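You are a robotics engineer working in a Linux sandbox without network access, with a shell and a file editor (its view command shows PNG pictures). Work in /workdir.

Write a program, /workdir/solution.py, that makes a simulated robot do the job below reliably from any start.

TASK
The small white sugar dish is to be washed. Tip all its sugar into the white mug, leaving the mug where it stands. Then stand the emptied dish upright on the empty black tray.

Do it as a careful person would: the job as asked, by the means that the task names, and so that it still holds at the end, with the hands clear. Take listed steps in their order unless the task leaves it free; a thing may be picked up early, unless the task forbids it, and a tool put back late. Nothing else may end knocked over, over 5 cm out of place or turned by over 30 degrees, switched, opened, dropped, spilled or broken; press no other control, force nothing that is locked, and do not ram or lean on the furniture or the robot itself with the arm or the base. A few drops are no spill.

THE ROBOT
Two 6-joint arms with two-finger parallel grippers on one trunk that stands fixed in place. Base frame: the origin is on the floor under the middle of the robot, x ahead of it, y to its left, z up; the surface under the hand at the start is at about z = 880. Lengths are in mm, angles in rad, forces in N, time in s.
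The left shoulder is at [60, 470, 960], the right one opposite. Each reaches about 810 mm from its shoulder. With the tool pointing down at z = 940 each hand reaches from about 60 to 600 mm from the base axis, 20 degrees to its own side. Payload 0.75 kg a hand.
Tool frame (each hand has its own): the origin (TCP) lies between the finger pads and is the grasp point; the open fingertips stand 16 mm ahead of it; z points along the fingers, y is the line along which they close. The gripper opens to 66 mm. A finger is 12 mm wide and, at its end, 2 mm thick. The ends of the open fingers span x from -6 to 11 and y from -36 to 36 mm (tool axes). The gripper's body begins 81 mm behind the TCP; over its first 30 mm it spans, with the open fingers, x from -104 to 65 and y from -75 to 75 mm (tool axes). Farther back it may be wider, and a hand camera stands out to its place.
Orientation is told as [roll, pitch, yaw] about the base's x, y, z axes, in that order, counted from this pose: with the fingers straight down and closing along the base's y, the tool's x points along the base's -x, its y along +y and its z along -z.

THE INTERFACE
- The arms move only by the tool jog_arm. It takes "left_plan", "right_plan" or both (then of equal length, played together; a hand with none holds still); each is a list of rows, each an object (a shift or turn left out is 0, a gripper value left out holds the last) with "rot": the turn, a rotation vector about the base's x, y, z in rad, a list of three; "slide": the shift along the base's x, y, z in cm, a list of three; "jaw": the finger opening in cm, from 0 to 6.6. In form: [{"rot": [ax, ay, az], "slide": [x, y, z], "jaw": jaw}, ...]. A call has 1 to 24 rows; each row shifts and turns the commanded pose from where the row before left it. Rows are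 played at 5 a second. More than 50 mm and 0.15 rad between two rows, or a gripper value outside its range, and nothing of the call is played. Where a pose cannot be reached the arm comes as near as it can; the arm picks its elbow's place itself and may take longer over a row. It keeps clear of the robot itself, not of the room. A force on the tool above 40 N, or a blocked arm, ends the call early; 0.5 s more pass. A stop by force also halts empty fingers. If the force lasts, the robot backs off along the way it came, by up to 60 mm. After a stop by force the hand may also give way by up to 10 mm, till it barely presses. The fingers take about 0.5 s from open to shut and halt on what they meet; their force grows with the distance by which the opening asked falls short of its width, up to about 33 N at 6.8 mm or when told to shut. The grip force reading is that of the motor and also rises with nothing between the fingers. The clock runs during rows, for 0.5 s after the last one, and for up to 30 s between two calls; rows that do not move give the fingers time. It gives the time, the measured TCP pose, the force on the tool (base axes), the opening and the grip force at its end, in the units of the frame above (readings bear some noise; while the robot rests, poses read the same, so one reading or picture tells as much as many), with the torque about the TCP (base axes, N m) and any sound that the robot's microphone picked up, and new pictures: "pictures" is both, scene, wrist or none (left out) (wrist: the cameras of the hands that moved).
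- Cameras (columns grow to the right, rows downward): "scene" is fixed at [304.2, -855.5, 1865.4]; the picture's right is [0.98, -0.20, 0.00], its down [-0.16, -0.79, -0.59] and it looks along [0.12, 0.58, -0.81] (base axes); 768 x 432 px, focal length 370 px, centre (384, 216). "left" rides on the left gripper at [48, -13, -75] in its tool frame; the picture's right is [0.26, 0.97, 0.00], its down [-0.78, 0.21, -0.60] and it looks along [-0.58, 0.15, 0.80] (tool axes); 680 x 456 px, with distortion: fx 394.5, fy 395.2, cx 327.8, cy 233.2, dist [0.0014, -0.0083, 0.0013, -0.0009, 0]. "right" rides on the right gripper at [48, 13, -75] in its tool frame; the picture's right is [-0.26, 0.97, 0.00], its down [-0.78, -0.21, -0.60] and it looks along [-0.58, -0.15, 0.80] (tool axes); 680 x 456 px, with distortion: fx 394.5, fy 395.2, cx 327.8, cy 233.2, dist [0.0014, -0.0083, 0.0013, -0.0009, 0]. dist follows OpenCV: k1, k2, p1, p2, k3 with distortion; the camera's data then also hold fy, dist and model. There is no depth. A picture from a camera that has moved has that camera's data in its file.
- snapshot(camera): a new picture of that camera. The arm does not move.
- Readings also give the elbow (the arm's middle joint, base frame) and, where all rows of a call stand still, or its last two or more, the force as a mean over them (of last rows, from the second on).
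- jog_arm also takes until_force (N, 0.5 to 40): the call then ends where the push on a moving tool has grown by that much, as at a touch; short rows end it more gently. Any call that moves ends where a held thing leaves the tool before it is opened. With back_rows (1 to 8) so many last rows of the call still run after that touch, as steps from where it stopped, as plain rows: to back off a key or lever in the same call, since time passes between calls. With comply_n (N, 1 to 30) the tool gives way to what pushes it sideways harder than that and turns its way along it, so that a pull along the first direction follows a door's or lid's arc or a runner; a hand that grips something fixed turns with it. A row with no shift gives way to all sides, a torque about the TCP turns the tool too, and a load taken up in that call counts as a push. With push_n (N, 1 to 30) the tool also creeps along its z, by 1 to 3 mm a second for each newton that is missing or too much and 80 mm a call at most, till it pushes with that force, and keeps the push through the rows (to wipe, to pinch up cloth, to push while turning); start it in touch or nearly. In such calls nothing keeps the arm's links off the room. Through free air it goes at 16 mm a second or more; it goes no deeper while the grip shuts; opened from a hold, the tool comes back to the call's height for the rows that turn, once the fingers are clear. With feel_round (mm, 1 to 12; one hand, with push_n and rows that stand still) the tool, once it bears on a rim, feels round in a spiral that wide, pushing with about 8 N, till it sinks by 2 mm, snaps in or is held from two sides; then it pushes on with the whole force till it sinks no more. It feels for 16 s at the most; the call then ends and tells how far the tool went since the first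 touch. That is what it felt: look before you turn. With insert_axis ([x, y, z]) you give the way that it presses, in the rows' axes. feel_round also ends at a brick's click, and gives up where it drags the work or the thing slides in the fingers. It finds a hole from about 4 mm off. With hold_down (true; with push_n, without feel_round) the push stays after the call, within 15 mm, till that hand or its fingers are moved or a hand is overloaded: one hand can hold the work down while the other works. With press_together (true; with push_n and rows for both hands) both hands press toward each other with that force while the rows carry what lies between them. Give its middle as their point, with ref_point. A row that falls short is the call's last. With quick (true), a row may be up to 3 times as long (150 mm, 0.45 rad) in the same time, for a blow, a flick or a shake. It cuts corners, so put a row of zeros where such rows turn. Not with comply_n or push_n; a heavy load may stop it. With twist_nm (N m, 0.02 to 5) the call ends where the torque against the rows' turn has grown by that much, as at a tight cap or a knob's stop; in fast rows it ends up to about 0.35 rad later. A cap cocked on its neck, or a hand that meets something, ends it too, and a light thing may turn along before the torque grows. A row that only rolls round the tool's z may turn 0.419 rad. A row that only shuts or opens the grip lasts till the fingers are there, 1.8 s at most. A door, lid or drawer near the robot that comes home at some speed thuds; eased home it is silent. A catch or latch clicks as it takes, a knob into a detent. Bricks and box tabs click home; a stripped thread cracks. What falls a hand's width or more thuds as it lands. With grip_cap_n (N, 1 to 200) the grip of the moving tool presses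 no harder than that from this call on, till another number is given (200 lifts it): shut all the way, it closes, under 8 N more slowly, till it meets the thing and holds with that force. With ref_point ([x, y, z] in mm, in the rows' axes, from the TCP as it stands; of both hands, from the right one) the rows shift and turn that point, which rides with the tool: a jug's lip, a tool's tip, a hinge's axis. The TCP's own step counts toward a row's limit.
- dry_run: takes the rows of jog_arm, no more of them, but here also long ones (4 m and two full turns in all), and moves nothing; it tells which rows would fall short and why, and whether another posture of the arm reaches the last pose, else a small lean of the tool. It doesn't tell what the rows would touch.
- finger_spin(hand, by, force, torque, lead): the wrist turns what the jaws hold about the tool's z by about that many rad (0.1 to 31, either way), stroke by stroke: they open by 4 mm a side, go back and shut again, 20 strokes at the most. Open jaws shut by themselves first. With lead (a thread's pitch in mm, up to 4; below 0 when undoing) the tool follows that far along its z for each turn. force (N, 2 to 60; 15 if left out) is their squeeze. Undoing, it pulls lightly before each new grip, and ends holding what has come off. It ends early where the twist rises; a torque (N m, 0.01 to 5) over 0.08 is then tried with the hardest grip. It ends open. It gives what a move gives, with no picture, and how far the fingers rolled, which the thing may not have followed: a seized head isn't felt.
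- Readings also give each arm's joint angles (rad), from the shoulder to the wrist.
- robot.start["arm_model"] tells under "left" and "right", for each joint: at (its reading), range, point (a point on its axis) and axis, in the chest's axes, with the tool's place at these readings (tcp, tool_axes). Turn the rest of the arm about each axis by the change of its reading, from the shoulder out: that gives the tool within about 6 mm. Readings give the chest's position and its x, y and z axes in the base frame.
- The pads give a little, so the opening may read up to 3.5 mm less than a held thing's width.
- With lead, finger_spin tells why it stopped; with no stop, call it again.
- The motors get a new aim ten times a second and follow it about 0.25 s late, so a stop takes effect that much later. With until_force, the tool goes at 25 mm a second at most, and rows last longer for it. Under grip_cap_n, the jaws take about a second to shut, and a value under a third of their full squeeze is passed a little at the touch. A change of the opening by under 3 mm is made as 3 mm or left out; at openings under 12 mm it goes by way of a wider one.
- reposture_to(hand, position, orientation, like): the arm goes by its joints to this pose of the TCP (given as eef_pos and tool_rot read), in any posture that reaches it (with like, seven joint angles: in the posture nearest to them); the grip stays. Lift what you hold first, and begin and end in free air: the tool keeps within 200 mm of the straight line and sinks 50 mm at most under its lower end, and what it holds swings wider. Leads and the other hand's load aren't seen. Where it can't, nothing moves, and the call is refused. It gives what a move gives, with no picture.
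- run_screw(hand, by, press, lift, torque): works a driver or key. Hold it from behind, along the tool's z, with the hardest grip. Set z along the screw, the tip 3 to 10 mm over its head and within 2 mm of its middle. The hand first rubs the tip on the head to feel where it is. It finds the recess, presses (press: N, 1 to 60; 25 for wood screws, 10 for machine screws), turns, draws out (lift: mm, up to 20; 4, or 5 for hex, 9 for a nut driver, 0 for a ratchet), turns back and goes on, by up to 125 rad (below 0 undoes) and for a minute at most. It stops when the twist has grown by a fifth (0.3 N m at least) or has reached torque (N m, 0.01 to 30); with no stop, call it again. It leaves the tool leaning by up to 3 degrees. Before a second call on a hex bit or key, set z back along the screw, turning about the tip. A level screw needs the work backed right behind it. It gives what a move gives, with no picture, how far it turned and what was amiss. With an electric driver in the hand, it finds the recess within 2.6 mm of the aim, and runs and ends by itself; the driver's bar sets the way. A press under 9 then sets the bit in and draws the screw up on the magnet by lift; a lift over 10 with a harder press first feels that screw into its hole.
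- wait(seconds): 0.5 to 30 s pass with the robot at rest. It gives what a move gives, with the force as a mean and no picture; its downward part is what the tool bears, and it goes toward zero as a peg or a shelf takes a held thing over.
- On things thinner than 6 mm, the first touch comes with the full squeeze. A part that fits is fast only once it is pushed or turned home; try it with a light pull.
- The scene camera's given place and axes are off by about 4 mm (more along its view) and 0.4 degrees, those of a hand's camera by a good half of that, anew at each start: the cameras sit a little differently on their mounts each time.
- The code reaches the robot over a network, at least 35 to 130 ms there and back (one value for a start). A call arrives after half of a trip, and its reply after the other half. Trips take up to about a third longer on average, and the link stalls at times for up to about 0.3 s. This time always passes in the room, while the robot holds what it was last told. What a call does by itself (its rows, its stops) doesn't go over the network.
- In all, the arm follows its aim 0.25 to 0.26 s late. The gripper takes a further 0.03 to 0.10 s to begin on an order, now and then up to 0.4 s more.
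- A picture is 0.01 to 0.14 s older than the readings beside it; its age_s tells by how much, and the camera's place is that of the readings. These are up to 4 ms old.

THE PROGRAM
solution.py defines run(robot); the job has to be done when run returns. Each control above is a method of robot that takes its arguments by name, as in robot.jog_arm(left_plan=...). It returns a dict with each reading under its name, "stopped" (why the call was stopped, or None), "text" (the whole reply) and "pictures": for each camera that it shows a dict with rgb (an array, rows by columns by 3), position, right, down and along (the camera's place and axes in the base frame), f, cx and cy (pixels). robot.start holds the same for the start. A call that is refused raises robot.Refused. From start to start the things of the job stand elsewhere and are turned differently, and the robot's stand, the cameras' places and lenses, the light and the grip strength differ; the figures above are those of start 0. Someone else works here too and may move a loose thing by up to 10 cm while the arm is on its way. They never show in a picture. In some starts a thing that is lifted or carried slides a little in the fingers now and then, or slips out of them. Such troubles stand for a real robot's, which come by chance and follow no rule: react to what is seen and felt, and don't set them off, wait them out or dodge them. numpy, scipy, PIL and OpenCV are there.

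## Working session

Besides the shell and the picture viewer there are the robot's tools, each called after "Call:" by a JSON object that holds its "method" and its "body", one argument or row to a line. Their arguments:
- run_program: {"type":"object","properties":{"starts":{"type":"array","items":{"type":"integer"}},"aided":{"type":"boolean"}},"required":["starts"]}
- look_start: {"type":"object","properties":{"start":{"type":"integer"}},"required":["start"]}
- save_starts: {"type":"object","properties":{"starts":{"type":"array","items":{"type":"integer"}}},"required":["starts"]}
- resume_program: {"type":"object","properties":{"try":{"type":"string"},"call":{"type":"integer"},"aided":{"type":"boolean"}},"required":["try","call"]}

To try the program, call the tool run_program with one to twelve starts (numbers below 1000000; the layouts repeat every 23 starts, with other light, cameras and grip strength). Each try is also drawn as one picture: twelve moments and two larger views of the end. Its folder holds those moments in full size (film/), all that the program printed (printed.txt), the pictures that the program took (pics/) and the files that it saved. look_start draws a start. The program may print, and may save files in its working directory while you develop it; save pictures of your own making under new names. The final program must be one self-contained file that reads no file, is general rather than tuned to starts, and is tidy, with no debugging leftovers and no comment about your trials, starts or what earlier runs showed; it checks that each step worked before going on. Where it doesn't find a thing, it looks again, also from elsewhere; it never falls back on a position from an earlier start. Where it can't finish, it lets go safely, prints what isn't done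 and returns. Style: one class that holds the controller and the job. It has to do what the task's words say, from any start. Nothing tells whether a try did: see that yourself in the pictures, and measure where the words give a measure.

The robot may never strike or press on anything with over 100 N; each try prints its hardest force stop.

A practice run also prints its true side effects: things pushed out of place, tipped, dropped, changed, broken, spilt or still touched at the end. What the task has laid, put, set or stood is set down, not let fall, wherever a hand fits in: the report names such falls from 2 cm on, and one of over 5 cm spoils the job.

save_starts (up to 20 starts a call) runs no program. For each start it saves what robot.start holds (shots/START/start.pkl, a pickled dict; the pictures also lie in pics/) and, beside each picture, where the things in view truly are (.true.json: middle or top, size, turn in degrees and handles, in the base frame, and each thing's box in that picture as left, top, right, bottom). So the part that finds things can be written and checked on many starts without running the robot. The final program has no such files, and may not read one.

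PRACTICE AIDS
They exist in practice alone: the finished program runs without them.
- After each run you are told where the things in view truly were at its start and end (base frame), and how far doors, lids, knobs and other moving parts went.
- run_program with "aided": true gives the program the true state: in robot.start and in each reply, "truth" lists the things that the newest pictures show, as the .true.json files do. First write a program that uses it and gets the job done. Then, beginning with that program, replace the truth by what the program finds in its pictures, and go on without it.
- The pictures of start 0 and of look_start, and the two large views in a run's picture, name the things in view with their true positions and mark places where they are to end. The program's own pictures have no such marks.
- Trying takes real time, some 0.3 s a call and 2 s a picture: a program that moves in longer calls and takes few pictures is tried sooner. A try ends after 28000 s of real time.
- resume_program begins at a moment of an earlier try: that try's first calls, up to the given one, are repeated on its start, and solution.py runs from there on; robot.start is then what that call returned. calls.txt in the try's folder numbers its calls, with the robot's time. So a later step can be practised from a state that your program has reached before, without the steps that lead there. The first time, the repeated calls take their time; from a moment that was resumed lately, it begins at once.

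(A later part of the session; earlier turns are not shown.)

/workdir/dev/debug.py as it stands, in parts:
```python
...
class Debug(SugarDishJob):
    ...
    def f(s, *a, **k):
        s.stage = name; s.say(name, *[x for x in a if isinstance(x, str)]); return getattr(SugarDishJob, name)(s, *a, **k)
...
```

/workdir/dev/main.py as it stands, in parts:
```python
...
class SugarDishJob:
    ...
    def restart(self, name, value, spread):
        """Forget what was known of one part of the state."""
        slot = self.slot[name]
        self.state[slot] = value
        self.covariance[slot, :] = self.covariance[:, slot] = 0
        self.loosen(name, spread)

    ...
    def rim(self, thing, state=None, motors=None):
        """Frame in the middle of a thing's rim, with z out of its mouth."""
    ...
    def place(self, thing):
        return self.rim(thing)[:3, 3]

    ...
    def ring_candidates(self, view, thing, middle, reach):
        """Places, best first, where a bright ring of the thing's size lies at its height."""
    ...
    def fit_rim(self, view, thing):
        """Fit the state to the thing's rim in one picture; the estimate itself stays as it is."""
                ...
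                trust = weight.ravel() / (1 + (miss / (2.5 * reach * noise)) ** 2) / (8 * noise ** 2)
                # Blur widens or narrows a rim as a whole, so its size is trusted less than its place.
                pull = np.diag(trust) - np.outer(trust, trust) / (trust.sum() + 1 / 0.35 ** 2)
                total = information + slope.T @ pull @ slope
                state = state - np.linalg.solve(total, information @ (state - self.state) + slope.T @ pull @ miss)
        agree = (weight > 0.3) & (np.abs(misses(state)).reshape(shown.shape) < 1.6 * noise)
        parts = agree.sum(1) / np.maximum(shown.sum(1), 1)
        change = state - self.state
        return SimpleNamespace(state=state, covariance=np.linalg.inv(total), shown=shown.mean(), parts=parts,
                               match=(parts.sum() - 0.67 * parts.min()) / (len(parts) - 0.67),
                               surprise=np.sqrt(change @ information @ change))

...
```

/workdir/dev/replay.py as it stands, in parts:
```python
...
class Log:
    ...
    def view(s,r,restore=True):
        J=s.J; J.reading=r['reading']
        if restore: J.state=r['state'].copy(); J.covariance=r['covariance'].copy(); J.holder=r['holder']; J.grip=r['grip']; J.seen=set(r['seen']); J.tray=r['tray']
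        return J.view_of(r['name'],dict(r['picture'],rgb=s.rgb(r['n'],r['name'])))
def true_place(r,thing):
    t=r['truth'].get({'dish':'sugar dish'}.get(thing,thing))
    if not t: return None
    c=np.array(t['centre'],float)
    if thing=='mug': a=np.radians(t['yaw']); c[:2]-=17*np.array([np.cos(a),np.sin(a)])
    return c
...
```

```bash
cd /workdir; grep -n "" runs/019_start48/log.txt | sed -n '95,175p' | cut -c1-220; ls runs/019_start48/pics | sed -n 25,70p | tr '\n' ' '; cat dev/raw.py dev/show.py dev/replay.py
```

```text
95:[ 69 106.8]     right n7 at [347.5 -21.8 982.7] miss [-0.7  2.7  1.9] 0.4 lead [ 1.3  0.7 -2.1] room 0.43 q3 1.55 F 20 w 28.1
96:[ 69 106.8] pick right
97:[ 70 107.9]     right n2 at [ 346.6  -20.4 1014.4] miss [-0.8  1.4  0.1] 0.5 lead [ 1.8 -0.2 -2.2] room 0.57 q3 1.46 F 8 w 28.1
98:[ 71 108.8]     right n1 at [ 345.9  -27.  1016.2] miss [0.4 0.  1.6] 0.4 lead [ 1.5 -0.2 -3.3] room 0.55 q3 1.53 F 21 w 65.9
99:[ 72 110.5]     right n3 at [344.8 -28.8 969.1] miss [-0.6 -1.8  0.3] 0.3 lead [ 1.9  1.  -3.6] room 0.42 q3 1.65 F 9 w 65.9
100:[ 73 110.5]   #73 right dish OK  ([95 66] s0.87 u0.9) ring0.76 [408.2 -24.5 924.4] err [ 4.2  3.5 -1.1] tilt 0.0/0
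101:[ 74 112.3]     right n3 at [361.3 -13.8 942.1] miss [-0.4 -2.1 -0.7] 0.1 lead [ 2.2  2.5 -3.1] room 0.37 q3 1.60 F 18 w 28.1
102:[ 75 113.3]     right n1 at [362.3 -11.8 943.5] miss [ 0.6 -0.1  0.7] 0.3 lead [ 1.8  2.6 -3.6] room 0.37 q3 1.59 F 19 w 28.1
103:[ 76 115.2]     right n5 at [377.1   0.9 913.5] miss [ 1.6 -0.1 -1. ] 0.2 lead [ 0.7  2.6 -2.9] room 0.33 q3 1.54 F 18 w 28.1
104:[ 77 117.3]     right n0 at [378.2   2.1 914.2] miss [0. 0. 0.] 0.0 lead [ 0.7  2.6 -2.9] room 0.00 q3 1.53 F 18 w 4.9
105:[ 78 117.3]   right seat OK  ([ 78  80 100] s0.92 u1.3) [ 1.8  0.4 -1.7  0.8 -0.2  0.5] err [ 3.6  2.5 -0.7] tilt 0.6/0 w 4.9 grain 0.512
106:[ 79 119.8]     right n4 at [377.5   2.9 930.2] miss [-0.6  0.8 -4. ] 0.6 lead [ 1.1  2.1 -0.1] room 0.34 q3 1.49 F 11 w 4.9
107:[ 80 122.5] STOP the dish has slipped from the fingers t: 122.5 | left_eef_pos: [257.5, 269.3, 1220.9] | left_tool_rot: [0.077, -0.74, -0.984] | left_ft_force: [0.7, -0.7, 0.1] | left_moment: [0.03, 0.02, 0.02] | lef
108:[ 80 122.5] SETBACK the dish has slipped from the fingers
109:[ 80 122.5] locate dish
110:[ 81 122.5]   #81 scene dish --  ([65 55] s1.00 u2.0) [404.  -19.3 924.4] err [-63.   40.7  -3.1] tilt 0.0/6
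111:[ 82 122.5]   #82 left dish --  ([34 42] s0.84 u1.9) [404.  -19.3 924.4] err [-63.   40.7  -3.1] tilt 0.0/6
112:[ 83 122.5]   #83 right dish --  ([12 14] s0.47 u1.5) [404.  -19.3 924.4] err [-63.   40.7  -3.1] tilt 0.0/6
113:[ 83 122.5] stand_by left
114:[ 84 125.4]     left n4 at [ 222.1  241.1 1196.3] miss [ 0.2 -1.6 -2.5] 0.2 lead [ 1.6  1.8 -0.8] room 0.72 q3 1.67 F 16 w 65.9
115:[ 84 125.4] stand_by right
116:[ 85 126.2]     right n1 at [ 377.2    5.7 1013.4] miss [-0.1  0.9 -5.3] 0.5 lead [1.2 1.4 3.5] room 0.61 q3 1.25 F 9 w 0.0
117:[ 86 130.1]     right n14 at [ 232.4 -249.5 1194.7] miss [ 2.3 -0.6 -0.3] 0.3 lead [-0.4  1.8  3.7] room 0.67 q3 1.65 F 9 w 65.9
118:[ 87 130.1]   #87 scene dish --  ([68 54] s1.00 u2.0) [404.  -19.3 924.4] err [-65.   40.7  -3.1] tilt 0.0/6
119:[ 88 130.1]   #88 left dish --  ([55 36] s1.00 u2.0) [404.  -19.3 924.4] err [-65.   40.7  -3.1] tilt 0.0/6
120:[ 89 130.1]   #89 right dish --  ([41 33] s1.00 u2.0) [404.  -19.3 924.4] err [-65.   40.7  -3.1] tilt 0.0/6
121:[ 89 130.1] stand_by left
122:[ 90 134.0]     left n9 at [ 287.   383.5 1208. ] miss [1.2 3.9 0.6] 0.8 lead [ 0.7 -0.9 -1.2] room 0.37 q3 1.62 F 14 w 65.9
123:[ 90 134.0] stand_by right
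124:[ 91 137.0]     right n9 at [ 288.1 -389.3 1204.7] miss [ 1.1 -2.2  0.1] 0.2 lead [-1.1  3.4  3.6] room 0.35 q3 1.63 F 16 w 65.9
125:[ 92 137.0]   #92 scene dish --  ([68 54] s1.00 u2.0) [404.  -19.3 924.4] err [-65.   40.7  -3.1] tilt 0.0/6
126:[ 93 137.0]   #93 left dish --  ([60 23] s1.00 u1.8) [404.  -19.3 924.4] err [-65.   40.7  -3.1] tilt 0.0/6
127:[ 94 137.0]   #94 right dish --  ([42 30] s1.00 u2.0) [404.  -19.3 924.4] err [-65.   40.7  -3.1] tilt 0.0/6
128:[ 94 137.0] stand_by left
129:[ 95 142.3]     left n16 at [ 124.3  216.4 1204. ] miss [-1.5 -2.6  0.7] 0.6 lead [ 1.8  0.9 -1.7] room 0.40 q3 1.67 F 15 w 65.9
130:[ 95 142.3] stand_by right
131:[ 96 146.6]     right n16 at [ 133.9 -219.3 1200. ] miss [-2.5  3.  -0.1] 0.6 lead [0.6 1.2 3.6] room 0.40 q3 1.67 F 15 w 65.9
132:[ 97 146.6]   #97 scene dish --  ([68 52] s1.00 u2.0) [404.  -19.3 924.4] err [-65.   40.7  -3.1] tilt 0.0/6
133:[ 98 146.6]   #98 left dish --  ([62 19] s1.00 u1.9) [404.  -19.3 924.4] err [-65.   40.7  -3.1] tilt 0.0/6
134:[ 99 146.6]   #99 right dish --  ([50 25] s1.00 u2.0) [404.  -19.3 924.4] err [-65.   40.7  -3.1] tilt 0.0/6
135:[ 99 146.6] SETBACK the dish is not to be seen standing upright
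136:[ 99 146.6] locate dish
137:[100 146.6]   #100 scene dish --  ([68 55] s1.00 u2.0) [404.  -19.3 924.4] err [-65.   40.7  -3.1] tilt 0.0/6
138:[101 146.6]   #101 left dish --  ([52 22] s1.00 u1.9) [404.  -19.3 924.4] err [-65.   40.7  -3.1] tilt 0.0/6
139:[102 146.6]   #102 right dish --  ([52 22] s1.00 u2.0) [404.  -19.3 924.4] err [-65.   40.7  -3.1] tilt 0.0/6
140:[102 146.6] stand_by left
141:[103 151.1]     left n7 at [ 221.9  241.7 1198.4] miss [-0.  -1.1 -0.4] 0.3 lead [ 1.8  1.7 -1.4] room 0.64 q3 1.66 F 16 w 65.9
142:[103 151.1] stand_by right
143:[104 153.6]     right n7 at [ 230.7 -249.5 1194.9] miss [ 0.6 -0.6 -0.1] 0.8 lead [0.2 1.6 3.7] room 0.60 q3 1.65 F 15 w 65.9
144:[105 153.6]   #105 scene dish --  ([68 54] s1.00 u2.0) [404.  -19.3 924.4] err [-65.   40.7  -3.1] tilt 0.0/6
145:[106 153.6]   #106 left dish --  ([62 31] s1.00 u2.0) [404.  -19.3 924.4] err [-65.   40.7  -3.1] tilt 0.0/6
146:[107 153.6]   #107 right dish --  ([48 32] s1.00 u2.0) [404.  -19.3 924.4] err [-65.   40.7  -3.1] tilt 0.0/6
147:[107 153.6] stand_by left
148:[108 157.4]     left n9 at [ 286.9  381.8 1207.4] miss [1.2 2.2 0. ] 0.3 lead [ 0.9  0.2 -1.5] room 0.37 q3 1.63 F 17 w 65.9
149:[108 157.4] stand_by right
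150:[109 160.5]     right n10 at [ 288.5 -388.9 1204.3] miss [ 1.5 -1.9 -0.4] 0.2 lead [-0.8  2.9  4. ] room 0.35 q3 1.64 F 16 w 65.9
151:[110 160.5]   #110 scene dish --  ([68 55] s1.00 u2.0) [404.  -19.3 924.4] err [-65.   40.7  -3.1] tilt 0.0/6
152:[111 160.5]   #111 left dish --  ([62 20] s1.00 u1.8) [404.  -19.3 924.4] err [-65.   40.7  -3.1] tilt 0.0/6
153:[112 160.5]   #112 right dish --  ([38 32] s1.00 u2.0) [404.  -19.3 924.4] err [-65.   40.7  -3.1] tilt 0.0/6
154:[112 160.5] stand_by left
155:[113 165.8]     left n16 at [ 123.4  216.2 1203.6] miss [-2.4 -2.8  0.3] 0.7 lead [ 2.6  2.1 -1.7] room 0.42 q3 1.67 F 15 w 65.9
156:[113 165.8] stand_by right
157:[114 170.1]     right n16 at [ 133.  -218.8 1200.9] miss [-3.3  3.5  0.9] 0.5 lead [1.5 0.4 3.3] room 0.40 q3 1.67 F 15 w 65.9
158:[115 170.1]   #115 scene dish --  ([68 54] s1.00 u2.0) [404.  -19.3 924.4] err [-65.   40.7  -3.1] tilt 0.0/6
159:[116 170.1]   #116 left dish --  ([64 20] s1.00 u1.9) [404.  -19.3 924.4] err [-65.   40.7  -3.1] tilt 0.0/6
160:[117 170.1]   #117 right dish --  ([51 19] s1.00 u2.0) [404.  -19.3 924.4] err [-65.   40.7  -3.1] tilt 0.0/6
161:[117 170.1] SETBACK the dish is not to be seen standing upright
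162:[117 170.1] locate dish
163:[118 170.1]   #118 scene dish --  ([68 54] s1.00 u2.0) [404.  -19.3 924.4] err [-65.   40.7  -3.1] tilt 0.0/6
164:[119 170.1]   #119 left dish --  ([70 18] s1.00 u1.9) [404.  -19.3 924.4] err [-65.   40.7  -3.1] tilt 0.0/6
165:[120 170.1]   #120 right dish --  ([51 18] s1.00 u2.0) [404.  -19.3 924.4] err [-65.   40.7  -3.1] tilt 0.0/6
166:[120 170.1] stand_by left
167:[121 174.6]     left n7 at [ 223.2  244.2 1198.6] miss [ 1.3  1.4 -0.2] 0.4 lead [ 1.7  1.1 -1.5] room 0.64 q3 1.66 F 16 w 65.9
168:[121 174.6] stand_by right
169:[122 177.0]     right n7 at [ 231.2 -249.1 1194.9] miss [ 1.1 -0.2 -0.1] 0.5 lead [0.7 0.5 3.3] room 0.60 q3 1.65 F 16 w 65.9
170:[123 177.0]   #123 scene dish --  ([68 55] s1.00 u2.0) [404.  -19.3 924.4] err [-65.   40.7  -3.1] tilt 0.0/6
171:[124 177.0]   #124 left dish --  ([19 45] s1.00 u1.9) [404.  -19.3 924.4] err [-65.   40.7  -3.1] tilt 0.0/6
172:[125 177.0]   #125 right dish --  ([42 32] s1.00 u2.0) [404.  -19.3 924.4] err [-65.   40.7  -3.1] tilt 0.0/6
173:[125 177.0] stand_by left
174:[126 181.0]     left n9 at [ 288.1  381.  1208.5] miss [2.4 1.3 1.1] 0.6 lead [ 0.   0.2 -2.3] room 0.37 q3 1.62 F 16 w 65.9
175:[126 181.0] stand_by right
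017_scene.json 017_scene.png 018_right.json 018_right.png 022_scene.json 022_scene.png 023_right.json 023_right.png 025_scene.json 025_scene.png 026_right.json 026_right.png 029_right.json 029_right.png 033_right.json 033_right.png 045_right.json 045_right.png 051_right.json 051_right.png 055_right.json 055_right.png 067_right.json 067_right.png 073_right.json 073_right.png 077_right.json 077_right.png 089_right.json 089_right.png 095_right.json 095_right.png 098_scene.json 098_scene.png 099_left.json 099_left.png 100_right.json 100_right.png 105_scene.json 105_scene.png 106_left.json 106_left.png 107_right.json 107_right.png 110_scene.json 110_scene.png import sys; sys.path.insert(0,'/workdir/dev')
from replay import *
# usage: raw.py out.png cols scale run:n ...
tiles=[]; logs={}
for a in sys.argv[4:]:
    d,ns=a.split(':'); L=logs.setdefault(d,None) or Log(d); logs[d]=L
    for n in ns.split(','):
        r=[r for r in L.rec if r['n']==int(n)][0]; im=L.rgb(r['n'],r['name']); im=(255*(im/255)**0.75).astype(np.uint8)
        s=float(sys.argv[3]); im=cv2.resize(im,(int(680*s),int(456*s)),interpolation=cv2.INTER_AREA)
        cv2.putText(im,f"{d[4:]} #{n} {r['name']}",(5,im.shape[0]-8),0,0.6,(255,255,0),2); tiles.append(im)
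sheet(tiles,sys.argv[1],int(sys.argv[2]))
import sys; sys.path.insert(0,'/workdir/dev')
from replay import *
# usage: show.py run out.png cols n[:cam] ...
L=Log(sys.argv[1]); tiles=[]
for n in sys.argv[4:]:
    i=[k for k,r in enumerate(L.rec) if r['n']==int(n)][0]; r=L.rec[i]; v=L.view(r); nxt=L.rec[min(i+1,len(L.rec)-1)]
    things=[t for t in ('mug','dish') if t in r['seen']]
    tiles.append(tile(L.J,v,[(t,nxt['state'] if nxt['holder']==r['holder'] else r['state'],(255,0,0)) for t in things],f"{n} {r['name']} t{r['reading']['t']}"))
sheet(tiles,sys.argv[2],int(sys.argv[3]))
import sys,pickle,time; sys.path.insert(0,'/workdir/dev')
from main import *
np.set_printoptions(linewidth=220,suppress=True,precision=1)
class R: pass
class Log:
    def __init__(s,d):
        s.d='/workdir/runs/'+d; L=pickle.load(open(s.d+'/log.pkl','rb')); s.rec=L['records']; r=R(); r.start=L['start']
        import glob; F=sorted(glob.glob(s.d+'/pics/*.png'),key=lambda f:int(f.split('/')[-1].split('_')[0]))[3:]; s.files={(0,c):f'{s.d}/pics/000_{c}.png' for c in ('scene','left','right')}
        for q,f in zip([q for q in s.rec if q['n']>0],F): assert f.endswith(q['name']+'.png'); s.files[q['n'],q['name']]=f
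        for c in r.start['pictures']: r.start['pictures'][c]['rgb']=s.rgb(0,c)
        s.J=SugarDishJob(r); s.state0=s.J.state.copy(); s.cov0=s.J.covariance.copy()
    def rgb(s,n,c): return cv2.imread(s.files[n,c])[...,::-1].copy()
    def view(s,r,restore=True):
        J=s.J; J.reading=r['reading']
        if restore: J.state=r['state'].copy(); J.covariance=r['covariance'].copy(); J.holder=r['holder']; J.grip=r['grip']; J.seen=set(r['seen']); J.tray=r['tray']
        return J.view_of(r['name'],dict(r['picture'],rgb=s.rgb(r['n'],r['name'])))
def true_place(r,thing):
    t=r['truth'].get({'dish':'sugar dish'}.get(thing,thing))
    if not t: return None
    c=np.array(t['centre'],float)
    if thing=='mug': a=np.radians(t['yaw']); c[:2]-=17*np.array([np.cos(a),np.sin(a)])
    return c
def tile(J,v,items,tag,mask=None,gain=1.0):
    im=(v.rgb*gain).clip(0,255).astype(np.uint8).copy()
    if mask is not None: im[mask<.5]=im[mask<.5]*0.7+np.array([0,0,40])
    for th,st,c in items:
        for u in J.rim_edges(v,th,st).reshape(-1,2)[::2]:
            if np.abs(u).max()<2000: cv2.circle(im,(int(u[0]*16),int(u[1]*16)),14 if v.name!='scene' else 4,c,-1,cv2.LINE_AA,4)
    if v.name=='scene':
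        c=J.rim_edges(v,items[0][0],J.state).reshape(-1,2).mean(0).astype(int); im=cv2.resize(cv2.getRectSubPix(im,(170,114),(float(c[0]),float(c[1]))),(680,456),interpolation=cv2.INTER_CUBIC)
    cv2.putText(im,tag,(5,448),0,0.7,(255,255,0),2); return im
def sheet(tiles,name,cols=3):
    T=tiles+[tiles[0]*0]*(-len(tiles)%cols)
    cv2.imwrite(name,np.vstack([np.hstack(T[i:i+cols]) for i in range(0,len(T),cols)])[...,::-1])
```

View /workdir/runs/019_start48/film.png

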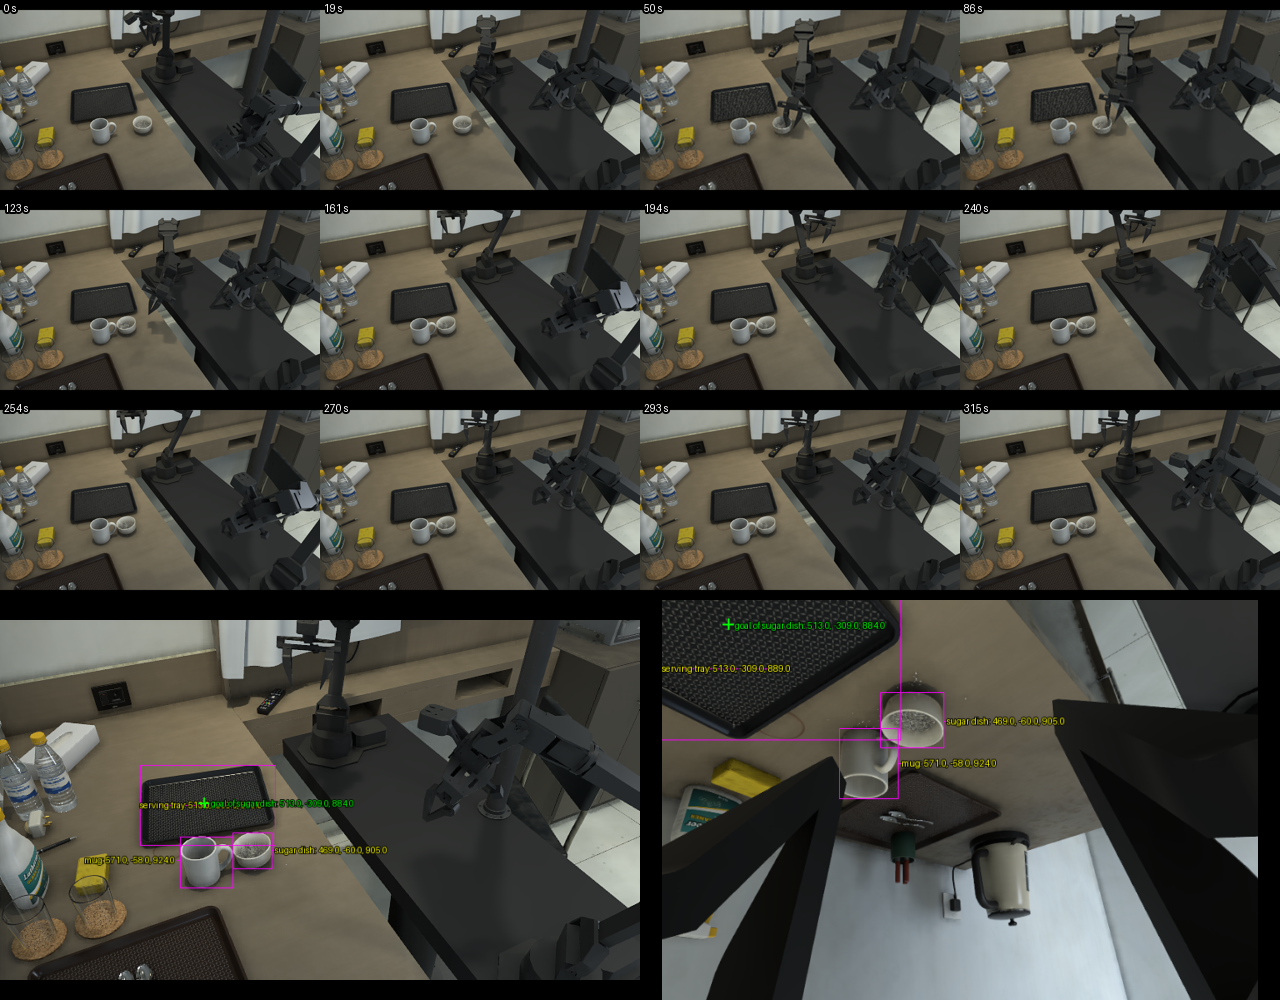

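```bash
cd /workdir; cat > dev/t20.py <<'E'
import sys; sys.path.insert(0,'/workdir/dev')
from replay import *
L=Log(sys.argv[1]); J=L.J
for r in L.rec:
    if not int(sys.argv[2])<=r['n']<=int(sys.argv[3]): continue
    v=L.view(r); J.emptied=r['emptied']; t=true_place(r,'dish')
    c=J.ring_candidates(v,'dish',J.place('dish'),150)
    out=f"{r['n']} {r['name']} est {J.place('dish')} true {t} "+' '.join(f'{s:.2f}{p[:2]}' for s,p in c[:3])
    if c:
        J.restart('dish',[*c[0][1][:2],0],[25,25,.5]); f=J.fit_rim(v,'dish')
        if f: out+=f" fit {np.round(f.parts*100)} s{f.shown:.2f} u{f.surprise:.1f} {J.rim('dish',f.state)[:3,3]}"
    print(out)
E
python dev/t20.py 019_start48 81 99; python dev/t20.py 014_start52 0 70; python dev/raw.py /tmp/a.png 3 0.8 019_start48:88,89,94 014_start52:$(python - <<'E'
import pickle
L=pickle.load(open('/workdir/runs/014_start52/log.pkl','rb'))
print(','.join([str(r['n']) for r in L['records'] if r['name']=='right' and r['stage'] in('pick',)][:2]+[str(r['n']) for r in L['records'] if r['name']=='scene' and r['stage'] in('pick',)][:1]))
E
)
```

```text
81 scene est [404.  -19.3 924.4] true [467. -60. 905.] 0.58[473.5 -59.3] fit [66. 56.] s1.00 u0.4 [473.5 -59.3 924.4]
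82 left est [404.  -19.3 924.4] true [467. -60. 905.] 0.48[470.5 -56.3] fit [47. 44.] s0.93 u0.5 [481.1 -61.7 924.5]
83 right est [404.  -19.3 924.4] true [467. -60. 905.] 0.38[472.  -54.8] fit [74. 45.] s0.48 u0.4 [473.7 -52.7 924.2]
87 scene est [404.  -19.3 924.4] true [469. -60. 905.] 0.57[473.5 -57.8] fit [68. 54.] s1.00 u0.4 [474.6 -59.1 924.4]
88 left est [404.  -19.3 924.4] true [469. -60. 905.] 0.45[473.5 -56.3] fit [47. 28.] s1.00 u0.4 [479.5 -60.5 924.5]
89 right est [404.  -19.3 924.4] true [469. -60. 905.] 0.47[479.5 -51.8] fit [45. 38.] s1.00 u0.1 [479.7 -52.2 924.5]
92 scene est [404.  -19.3 924.4] true [469. -60. 905.] 0.56[473.5 -57.8] fit [68. 55.] s1.00 u0.4 [474.8 -59.2 924.4]
93 left est [404.  -19.3 924.4] true [469. -60. 905.] 0.43[482.5 -59.3] fit [43. 33.] s1.00 u1.2 [487.4 -71.1 924.6]
94 right est [404.  -19.3 924.4] true [469. -60. 905.] 0.51[478.  -53.3] fit [43. 28.] s1.00 u0.1 [478.  -52.8 924.5]
97 scene est [404.  -19.3 924.4] true [469. -60. 905.] 0.57[475.  -57.8] fit [68. 53.] s1.00 u0.4 [474.7 -59.1 924.4]
98 left est [404.  -19.3 924.4] true [469. -60. 905.] 
99 right est [404.  -19.3 924.4] true [469. -60. 905.] 0.44[482.5 -50.3] fit [42. 27.] s1.00 u0.1 [480.9 -50.  924.4]
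0 scene est [  0.   0. 925.] true [370.  92. 903.] 
0 right est [  0.   0. 925.] true [370.  92. 903.] 
0 left est [  0.   0. 925.] true [370.  92. 903.] 
1 scene est [371.7  94.5 925.2] true [370.  92. 903.] 0.89[370.7  96.5] fit [89. 67.] s1.00 u0.1 [371.5  95.3 925.2]
3 scene est [371.6  95.1 925.2] true [370.  92. 903.] 
4 left est [371.6  95.1 925.2] true [370.  92. 903.] 
6 scene est [369.2  98.3 925. ] true [370.  92. 903.] 
7 right est [369.2  98.3 925. ] true [370.  92. 903.] 
9 scene est [368.2  96.2 924.7] true [370.  92. 903.] 
10 right est [368.2  96.2 924.7] true [370.  92. 903.] 
12 scene est [368.6  97.6 924.7] true [370.  92. 903.] 
13 right est [368.6  97.6 924.7] true [370.  92. 903.] 0.57[358.6  95.1] fit [65. 55.] s1.00 u1.5 [362.   97.1 924.7]
14 scene est [368.5  97.7 924.7] true [370.  92. 903.] 
15 left est [368.5  97.7 924.7] true [370.  92. 903.] 
16 right est [368.5  97.7 924.7] true [370.  92. 903.] 0.60[358.5  95.2] fit [63. 53.] s1.00 u1.5 [361.6  97.2 924.7]
19 scene est [368.5  97.7 924.7] true [370.  92. 903.] 
20 left est [368.5  97.7 924.7] true [370.  92. 903.] 0.87[373.5  96.7] fit [100.  64.] s1.00 u0.8 [374.3  93.9 925.6]
22 scene est [372.1  92.8 925.9] true [370.  92. 903.] 
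23 right est [372.1  92.8 925.9] true [370.  92. 903.] 0.49[371.1  87.3] fit [69. 51.] s1.00 u1.9 [370.9  91.5 926.1]
25 scene est [374.1  91.2 925.6] true [370.  92. 903.] 
26 right est [374.1  91.2 925.6] true [370.  92. 903.] 0.77[371.6  91.7] fit [62. 70.] s1.00 u1.3 [372.5  93.5 925.9]
29 scene est [371.1  88.6 927.7] true [370.  92. 903.] 
30 right est [371.1  88.6 927.7] true [370.  92. 903.] 0.59[370.1  87.6] fit [74. 49.] s0.90 u1.7 [370.9  90.5 928.3]
31 scene est [371.   88.6 927.7] true [370.  92. 903.] 
32 left est [371.   88.6 927.7] true [370.  92. 903.] 0.84[370.   90.6] fit [97. 68.] s0.95 u0.3 [370.8  89.4 928.8]
34 scene est [371.4  88.3 927.9] true [370.  92. 903.] 
35 left est [371.4  88.3 927.9] true [370.  92. 903.] 
38 scene est [371.4  88.2 927.9] true [370.  92. 903.] 
39 right est [371.4  88.2 927.9] true [370.  92. 903.] 
41 scene est [372.   88.7 927.3] true [370.  92. 903.] 
42 right est [372.   88.7 927.3] true [370.  92. 903.] 
44 scene est [371.9  88.5 927.2] true [370.  92. 903.] 
45 right est [371.9  88.5 927.2] true [370.  92. 903.] 0.74[367.9  89. ] fit [68. 51.] s1.00 u0.7 [370.1  89.7 928. ]
47 scene est [372.2  90.  928.4] true [370.  92. 903.] 
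48 right est [372.2  90.  928.4] true [370.  92. 903.] 0.85[372.7  89. ] fit [98. 55.] s1.00 u0.5 [372.5  89.1 929.8]
51 scene est [372.   90.  929.1] true [370.  92. 903.] 
52 right est [372.   90.  929.1] true [370.  92. 903.] 0.59[371.   87.5] fit [56. 53.] s0.88 u1.3 [371.4  89.8 929.8]
53 scene est [372.   89.9 929.1] true [370.  92. 903.] 
54 left est [372.   89.9 929.1] true [370.  92. 903.] 
55 right est [372.   89.9 929.1] true [370.  92. 903.] 0.58[371.   87.4] fit [55. 54.] s0.87 u1.4 [371.4  89.8 929.8]
59 scene est [372.   89.9 929.1] true [370.  92. 903.] 
60 left est [372.   89.9 929.1] true [370.  92. 903.] 0.85[371.   90.4] fit [99. 63.] s1.00 u0.2 [371.5  90.9 930.5]
62 scene est [372.   89.7 929.3] true [370.  92. 903.] 
63 left est [372.   89.7 929.3] true [370.  92. 903.] 
65 scene est [371.9  89.7 929.3] true [370.  92. 903.] 
66 right est [371.9  89.7 929.3] true [370.  92. 903.] 
68 scene est [371.9  89.5 929.3] true [370.  92. 903.] 
69 right est [371.9  89.5 929.3] true [370.  92. 903.] 
```

View /tmp/a.png

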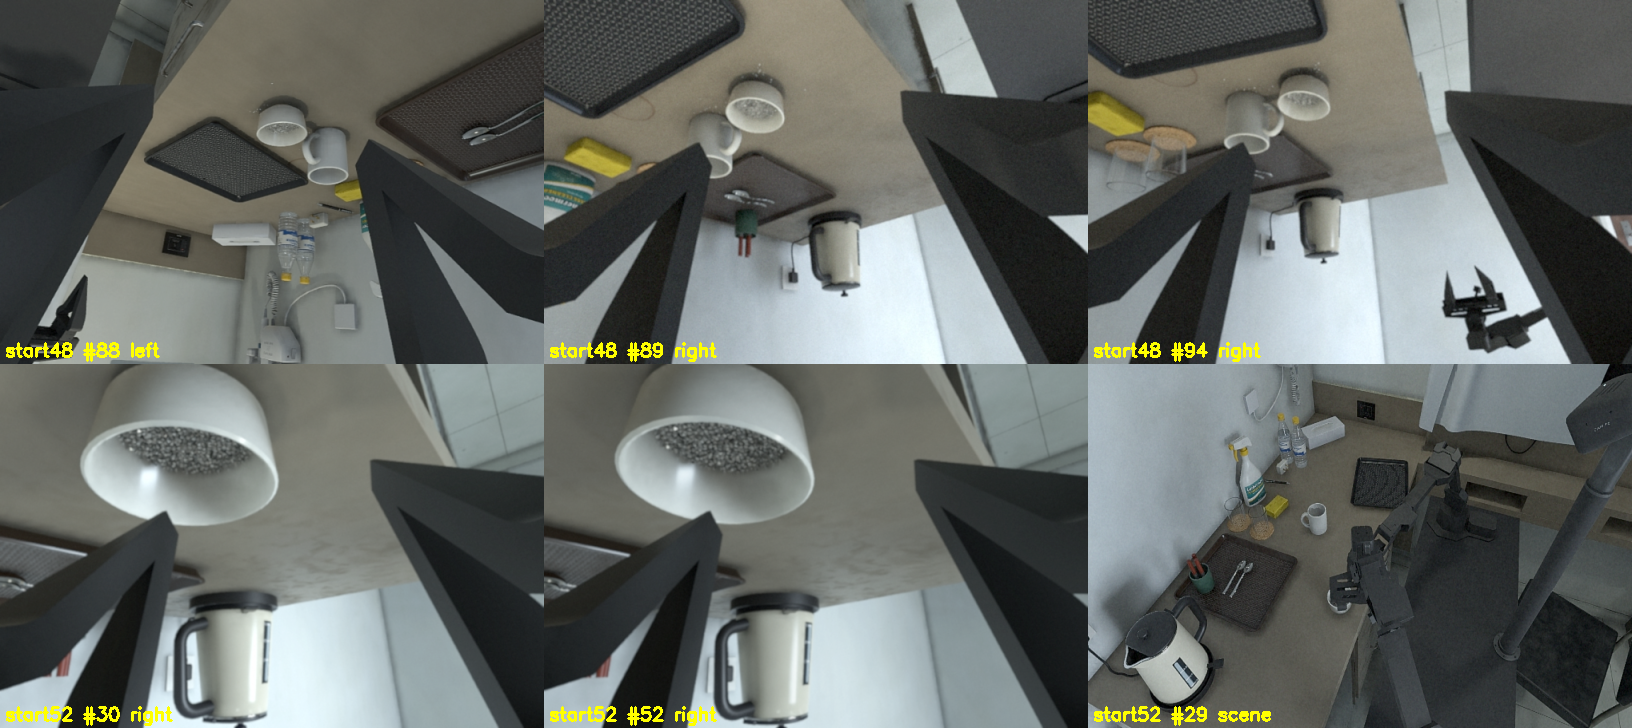

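```bash
cd /workdir; cp dev/main.py dev/main_v4.py
python - <<'E'
s=open('dev/main.py').read()
s=s.replace("""        return SimpleNamespace(state=state, covariance=np.linalg.inv(total), shown=shown.mean(), parts=parts,
""","""        return SimpleNamespace(state=state, covariance=np.linalg.inv(total), shown=shown.mean(), parts=parts, agree=agree, vis=shown,
""")
open('dev/main.py','w').write(s)
E
cat > dev/t21.py <<'E'
import sys,glob,os; os.environ['OMP_NUM_THREADS']='1'; os.environ['OPENBLAS_NUM_THREADS']='1'; sys.path.insert(0,'/workdir/dev')
from replay import *
cv2.setNumThreads(1)
from multiprocessing import Pool
def one(d):
    L=Log(d); J=L.J; rng=np.random.default_rng(1); out=[]
    recs=[r for r in L.rec if len(r['seen'])==2][:70]
    for r in recs[rng.integers(2)::2]:
        for thing in ('dish','mug'):
            if thing=='dish' and r['holder']: continue
            t=true_place(r,thing)
            if t is None: continue
            for neg in (0,1):
                v=L.view(r); J.emptied=r['emptied']
                if np.linalg.norm((J.place(thing)-t)[:2])>15: break
                dist=0
                if neg:
                    a=rng.uniform(0,6.3); dist=rng.uniform(25,100); J.state[J.slot[thing]][:2]+=dist*np.array([np.cos(a),np.sin(a)])
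                f=J.fit_rim(v,thing)
                if f is None or f.shown<0.35: continue
                J.state=f.state; c=J.ring_candidates(v,thing,J.place(thing),4); err=np.linalg.norm((J.place(thing)-t)[:2])
                vis=f.vis.any(0)
                out.append(dict(run=d,n=r['n'],cam=r['name'],thing=thing,neg=neg,dist=dist,err=err,match=f.match,either=f.agree.any(0).sum()/vis.sum(),both=f.agree.all(0).sum()/vis.sum(),parts=f.parts,shown=f.shown,u=f.surprise,ring=c[0][0] if c else 0))
    return out
if __name__=='__main__':
    ds=[d.split('/')[-1] for d in sorted(glob.glob('/workdir/runs/013_*')+glob.glob('/workdir/runs/014_*'))]
    with Pool(2) as p: R=sum(p.map(one,ds,1),[])
    pickle.dump(R,open('/tmp/t21.pkl','wb')); print(len(R))
E
time python dev/t21.py
```

```text
1181
real	1m58.985s
user	3m38.651s
sys	0m16.214s
```

```bash
cd /workdir; cat > dev/t22.py <<'E'
import pickle,numpy as np
import matplotlib; 
E
python - <<'E'
import pickle,numpy as np
np.set_printoptions(precision=2,suppress=True)
R=pickle.load(open('/tmp/t21.pkl','rb'))
P=[r for r in R if not r['neg']]; N=[r for r in R if r['neg'] and r['err']>15]
print(len(P),len(N))
def ok_old(r): return r['match']>0.72 and r['u']<3.8 and (r['parts'].min()>0.85 or r['ring']>0)
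print('old',np.mean([ok_old(r) for r in P]),sum(ok_old(r) for r in N))
for w in (0.75,0.85,1):
  for th in (0.72,0.76,0.8,0.85,0.9):
    ok=lambda r: w*r['either']+(1-w)*r['both']>th and r['u']<3.8 and (r['parts'].min()>0.85 or r['ring']>0)
    ok2=lambda r: w*r['either']+(1-w)*r['both']>th and r['u']<3.8
    print(w,th,'%.3f'%np.mean([ok(r) for r in P]),sum(ok(r) for r in N),'without ring',sum(ok2(r) for r in N))
for r in sorted(N,key=lambda r:-r['either'])[:12]: print({k:(round(v,2) if isinstance(v,float) else v) for k,v in r.items()})
print()
for r in [r for r in P if not ok_old(r)]: print(r['run'],r['n'],r['cam'],r['thing'],'err %.1f either %.2f both %.2f shown %.2f u %.1f ring %.2f'%(r['err'],r['either'],r['both'],r['shown'],r['u'],r['ring']),r['parts'])
E
```

```text
603 576
old 0.9519071310116086 3
0.75 0.72 0.972 4 without ring 4
0.75 0.76 0.954 4 without ring 4
0.75 0.8 0.920 2 without ring 2
0.75 0.85 0.834 2 without ring 2
0.75 0.9 0.698 1 without ring 1
0.85 0.72 0.982 4 without ring 5
0.85 0.76 0.977 4 without ring 5
0.85 0.8 0.965 3 without ring 3
0.85 0.85 0.922 3 without ring 3
0.85 0.9 0.849 1 without ring 1
1 0.72 0.987 8 without ring 11
1 0.76 0.987 5 without ring 6
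1 0.8 0.985 4 without ring 5
1 0.85 0.975 3 without ring 4
1 0.9 0.947 3 without ring 3
{'run': '013_start32', 'n': 40, 'cam': 'left', 'thing': 'mug', 'neg': 1, 'dist': 27.97, 'err': np.float64(27.93), 'match': np.float64(0.8), 'either': np.float64(1.0), 'both': np.float64(0.19), 'parts': array([0.19, 1.  ]), 'shown': np.float64(1.0), 'u': np.float64(5.69), 'ring': np.float32(0.89433175)}
{'run': '013_start35', 'n': 38, 'cam': 'left', 'thing': 'mug', 'neg': 1, 'dist': 27.97, 'err': np.float64(32.19), 'match': np.float64(0.57), 'either': np.float64(1.0), 'both': np.float64(0.12), 'parts': array([0.53, 0.58]), 'shown': np.float64(1.0), 'u': np.float64(7.3), 'ring': np.float32(0.91263884)}
{'run': '013_start36', 'n': 10, 'cam': 'right', 'thing': 'dish', 'neg': 1, 'dist': 49.73, 'err': np.float64(44.96), 'match': np.float64(0.72), 'either': np.float64(1.0), 'both': np.float64(0.19), 'parts': array([0.84, 0.37]), 'shown': np.float64(0.56), 'u': np.float64(3.79), 'ring': np.float32(0.40962723)}
{'run': '013_start40', 'n': 40, 'cam': 'left', 'thing': 'mug', 'neg': 1, 'dist': 27.97, 'err': np.float64(30.99), 'match': np.float64(0.74), 'either': np.float64(1.0), 'both': np.float64(0.37), 'parts': array([0.57, 0.8 ]), 'shown': np.float64(1.0), 'u': np.float64(8.47), 'ring': np.float32(0.88883877)}
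{'run': '014_start48', 'n': 4, 'cam': 'left', 'thing': 'dish', 'neg': 1, 'dist': 48.39, 'err': np.float64(34.06), 'match': np.float64(0.9), 'either': np.float64(1.0), 'both': np.float64(0.64), 'parts': array([0.7 , 0.97]), 'shown': np.float64(0.79), 'u': np.float64(2.82), 'ring': np.float32(0.833247)}
{'run': '014_start53', 'n': 4, 'cam': 'left', 'thing': 'dish', 'neg': 1, 'dist': 87.08, 'err': np.float64(79.86), 'match': np.float64(0.87), 'either': np.float64(0.91), 'both': np.float64(0.7), 'parts': array([0.91, 0.73]), 'shown': np.float64(0.38), 'u': np.float64(2.99), 'ring': np.float32(0.41499788)}
{'run': '013_start38', 'n': 38, 'cam': 'left', 'thing': 'mug', 'neg': 1, 'dist': 27.97, 'err': np.float64(35.55), 'match': np.float64(0.75), 'either': np.float64(0.91), 'both': np.float64(0.26), 'parts': array([0.26, 0.91]), 'shown': np.float64(1.0), 'u': np.float64(7.46), 'ring': np.float32(0.7810351)}
{'run': '013_start39', 'n': 7, 'cam': 'right', 'thing': 'dish', 'neg': 1, 'dist': 81.51, 'err': np.float64(85.81), 'match': np.float64(0.72), 'either': np.float64(0.86), 'both': np.float64(0.23), 'parts': array([0.26, 0.88]), 'shown': np.float64(0.35), 'u': np.float64(3.73), 'ring': 0}
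{'run': '014_start46', 'n': 43, 'cam': 'right', 'thing': 'mug', 'neg': 1, 'dist': 37.05, 'err': np.float64(31.75), 'match': np.float64(0.76), 'either': np.float64(0.85), 'both': np.float64(0.62), 'parts': array([0.78, 0.68]), 'shown': np.float64(1.0), 'u': np.float64(7.36), 'ring': np.float32(0.9485165)}
{'run': '013_start39', 'n': 4, 'cam': 'left', 'thing': 'dish', 'neg': 1, 'dist': 87.08, 'err': np.float64(78.79), 'match': np.float64(0.79), 'either': np.float64(0.81), 'both': np.float64(0.72), 'parts': array([0.79, 0.77]), 'shown': np.float64(0.48), 'u': np.float64(2.09), 'ring': np.float32(0.44563732)}
{'run': '013_start38', 'n': 44, 'cam': 'right', 'thing': 'mug', 'neg': 1, 'dist': 87.99, 'err': np.float64(83.91), 'match': np.float64(0.64), 'either': np.float64(0.8), 'both': np.float64(0.35), 'parts': array([0.7 , 0.45]), 'shown': np.float64(1.0), 'u': np.float64(7.14), 'ring': np.float32(0.8034415)}
{'run': '014_start52', 'n': 4, 'cam': 'left', 'thing': 'mug', 'neg': 1, 'dist': 66.22, 'err': np.float64(53.59), 'match': np.float64(0.62), 'either': np.float64(0.8), 'both': np.float64(0.09), 'parts': array([0.8 , 0.09]), 'shown': np.float64(1.0), 'u': np.float64(1.64), 'ring': np.float32(0.47619897)}

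013_start29 16 right dish err 3.2 either 0.97 both 0.82 shown 1.00 u 4.1 ring 0.83 [0.97 0.82]
013_start29 25 right dish err 6.3 either 0.97 both 0.57 shown 1.00 u 4.5 ring 0.85 [0.63 0.91]
013_start29 32 right dish err 5.3 either 0.84 both 0.51 shown 0.88 u 2.1 ring 0.66 [0.69 0.66]
013_start29 35 right dish err 5.2 either 0.93 both 0.41 shown 0.76 u 2.9 ring 0.67 [0.7  0.67]
013_start31 7 right dish err 5.6 either 0.81 both 0.19 shown 0.35 u 2.4 ring 0.00 [0.69 0.31]
013_start32 59 right dish err 3.1 either 0.94 both 0.23 shown 0.74 u 2.4 ring 0.77 [0.71 0.48]
013_start33 7 right dish err 8.8 either 0.52 both 0.02 shown 0.50 u 1.0 ring 0.00 [0.27 0.32]
013_start35 38 left mug err 1.0 either 1.00 both 0.23 shown 1.00 u 1.5 ring 0.93 [0.7  0.53]
013_start35 44 right dish err 3.5 either 1.00 both 0.25 shown 1.00 u 2.3 ring 0.69 [0.77 0.48]
013_start35 68 left mug err 3.1 either 0.86 both 0.14 shown 0.41 u 1.6 ring 0.47 [0.27 0.79]
013_start35 76 left mug err 3.1 either 0.99 both 0.11 shown 0.60 u 1.5 ring 0.73 [0.3  0.83]
013_start37 33 right mug err 3.5 either 0.36 both 0.03 shown 0.69 u 1.4 ring 0.58 [0.12 0.3 ]
013_start38 38 left mug err 3.1 either 0.97 both 0.41 shown 1.00 u 0.6 ring 0.84 [0.69 0.68]
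013_start40 71 left mug err 1.6 either 0.93 both 0.22 shown 0.76 u 0.6 ring 0.76 [0.53 0.63]
013_start41 7 right dish err 4.2 either 0.55 both 0.03 shown 0.50 u 2.2 ring 0.00 [0.36 0.25]
014_start42 36 left dish err 5.4 either 0.79 both 0.23 shown 0.75 u 2.7 ring 0.76 [0.58 0.44]
014_start43 10 right dish err 4.7 either 1.00 both 0.26 shown 1.00 u 1.0 ring 0.72 [0.78 0.48]
014_start44 38 left mug err 7.7 either 1.00 both 0.36 shown 1.00 u 1.9 ring 0.89 [0.66 0.7 ]
014_start44 74 left mug err 7.7 either 0.93 both 0.25 shown 0.82 u 0.8 ring 0.76 [0.54 0.66]
014_start44 82 left mug err 7.4 either 0.83 both 0.00 shown 0.42 u 0.5 ring 0.48 [0.   0.92]
014_start44 110 left mug err 7.3 either 0.93 both 0.19 shown 1.00 u 0.5 ring 0.79 [0.51 0.61]
014_start45 4 left dish err 20.6 either 0.31 both 0.06 shown 1.00 u 5.2 ring 0.00 [0.23 0.13]
014_start45 34 left mug err 9.3 either 0.89 both 0.41 shown 0.94 u 0.6 ring 0.82 [0.69 0.69]
014_start45 49 left mug err 7.3 either 0.89 both 0.32 shown 0.89 u 0.4 ring 0.85 [0.65 0.59]
014_start45 57 left mug err 6.7 either 0.90 both 0.41 shown 0.60 u 0.1 ring 0.63 [0.63 0.7 ]
014_start49 4 left dish err 11.6 either 0.47 both 0.00 shown 1.00 u 5.1 ring 0.00 [0.36 0.12]
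014_start52 13 right dish err 0.6 either 0.84 both 0.32 shown 1.00 u 2.1 ring 0.72 [0.61 0.55]
014_start52 55 right dish err 2.8 either 0.86 both 0.33 shown 0.88 u 0.5 ring 0.60 [0.63 0.56]
014_start52 79 right dish err 2.7 either 0.82 both 0.40 shown 0.88 u 1.0 ring 0.62 [0.68 0.54]
```

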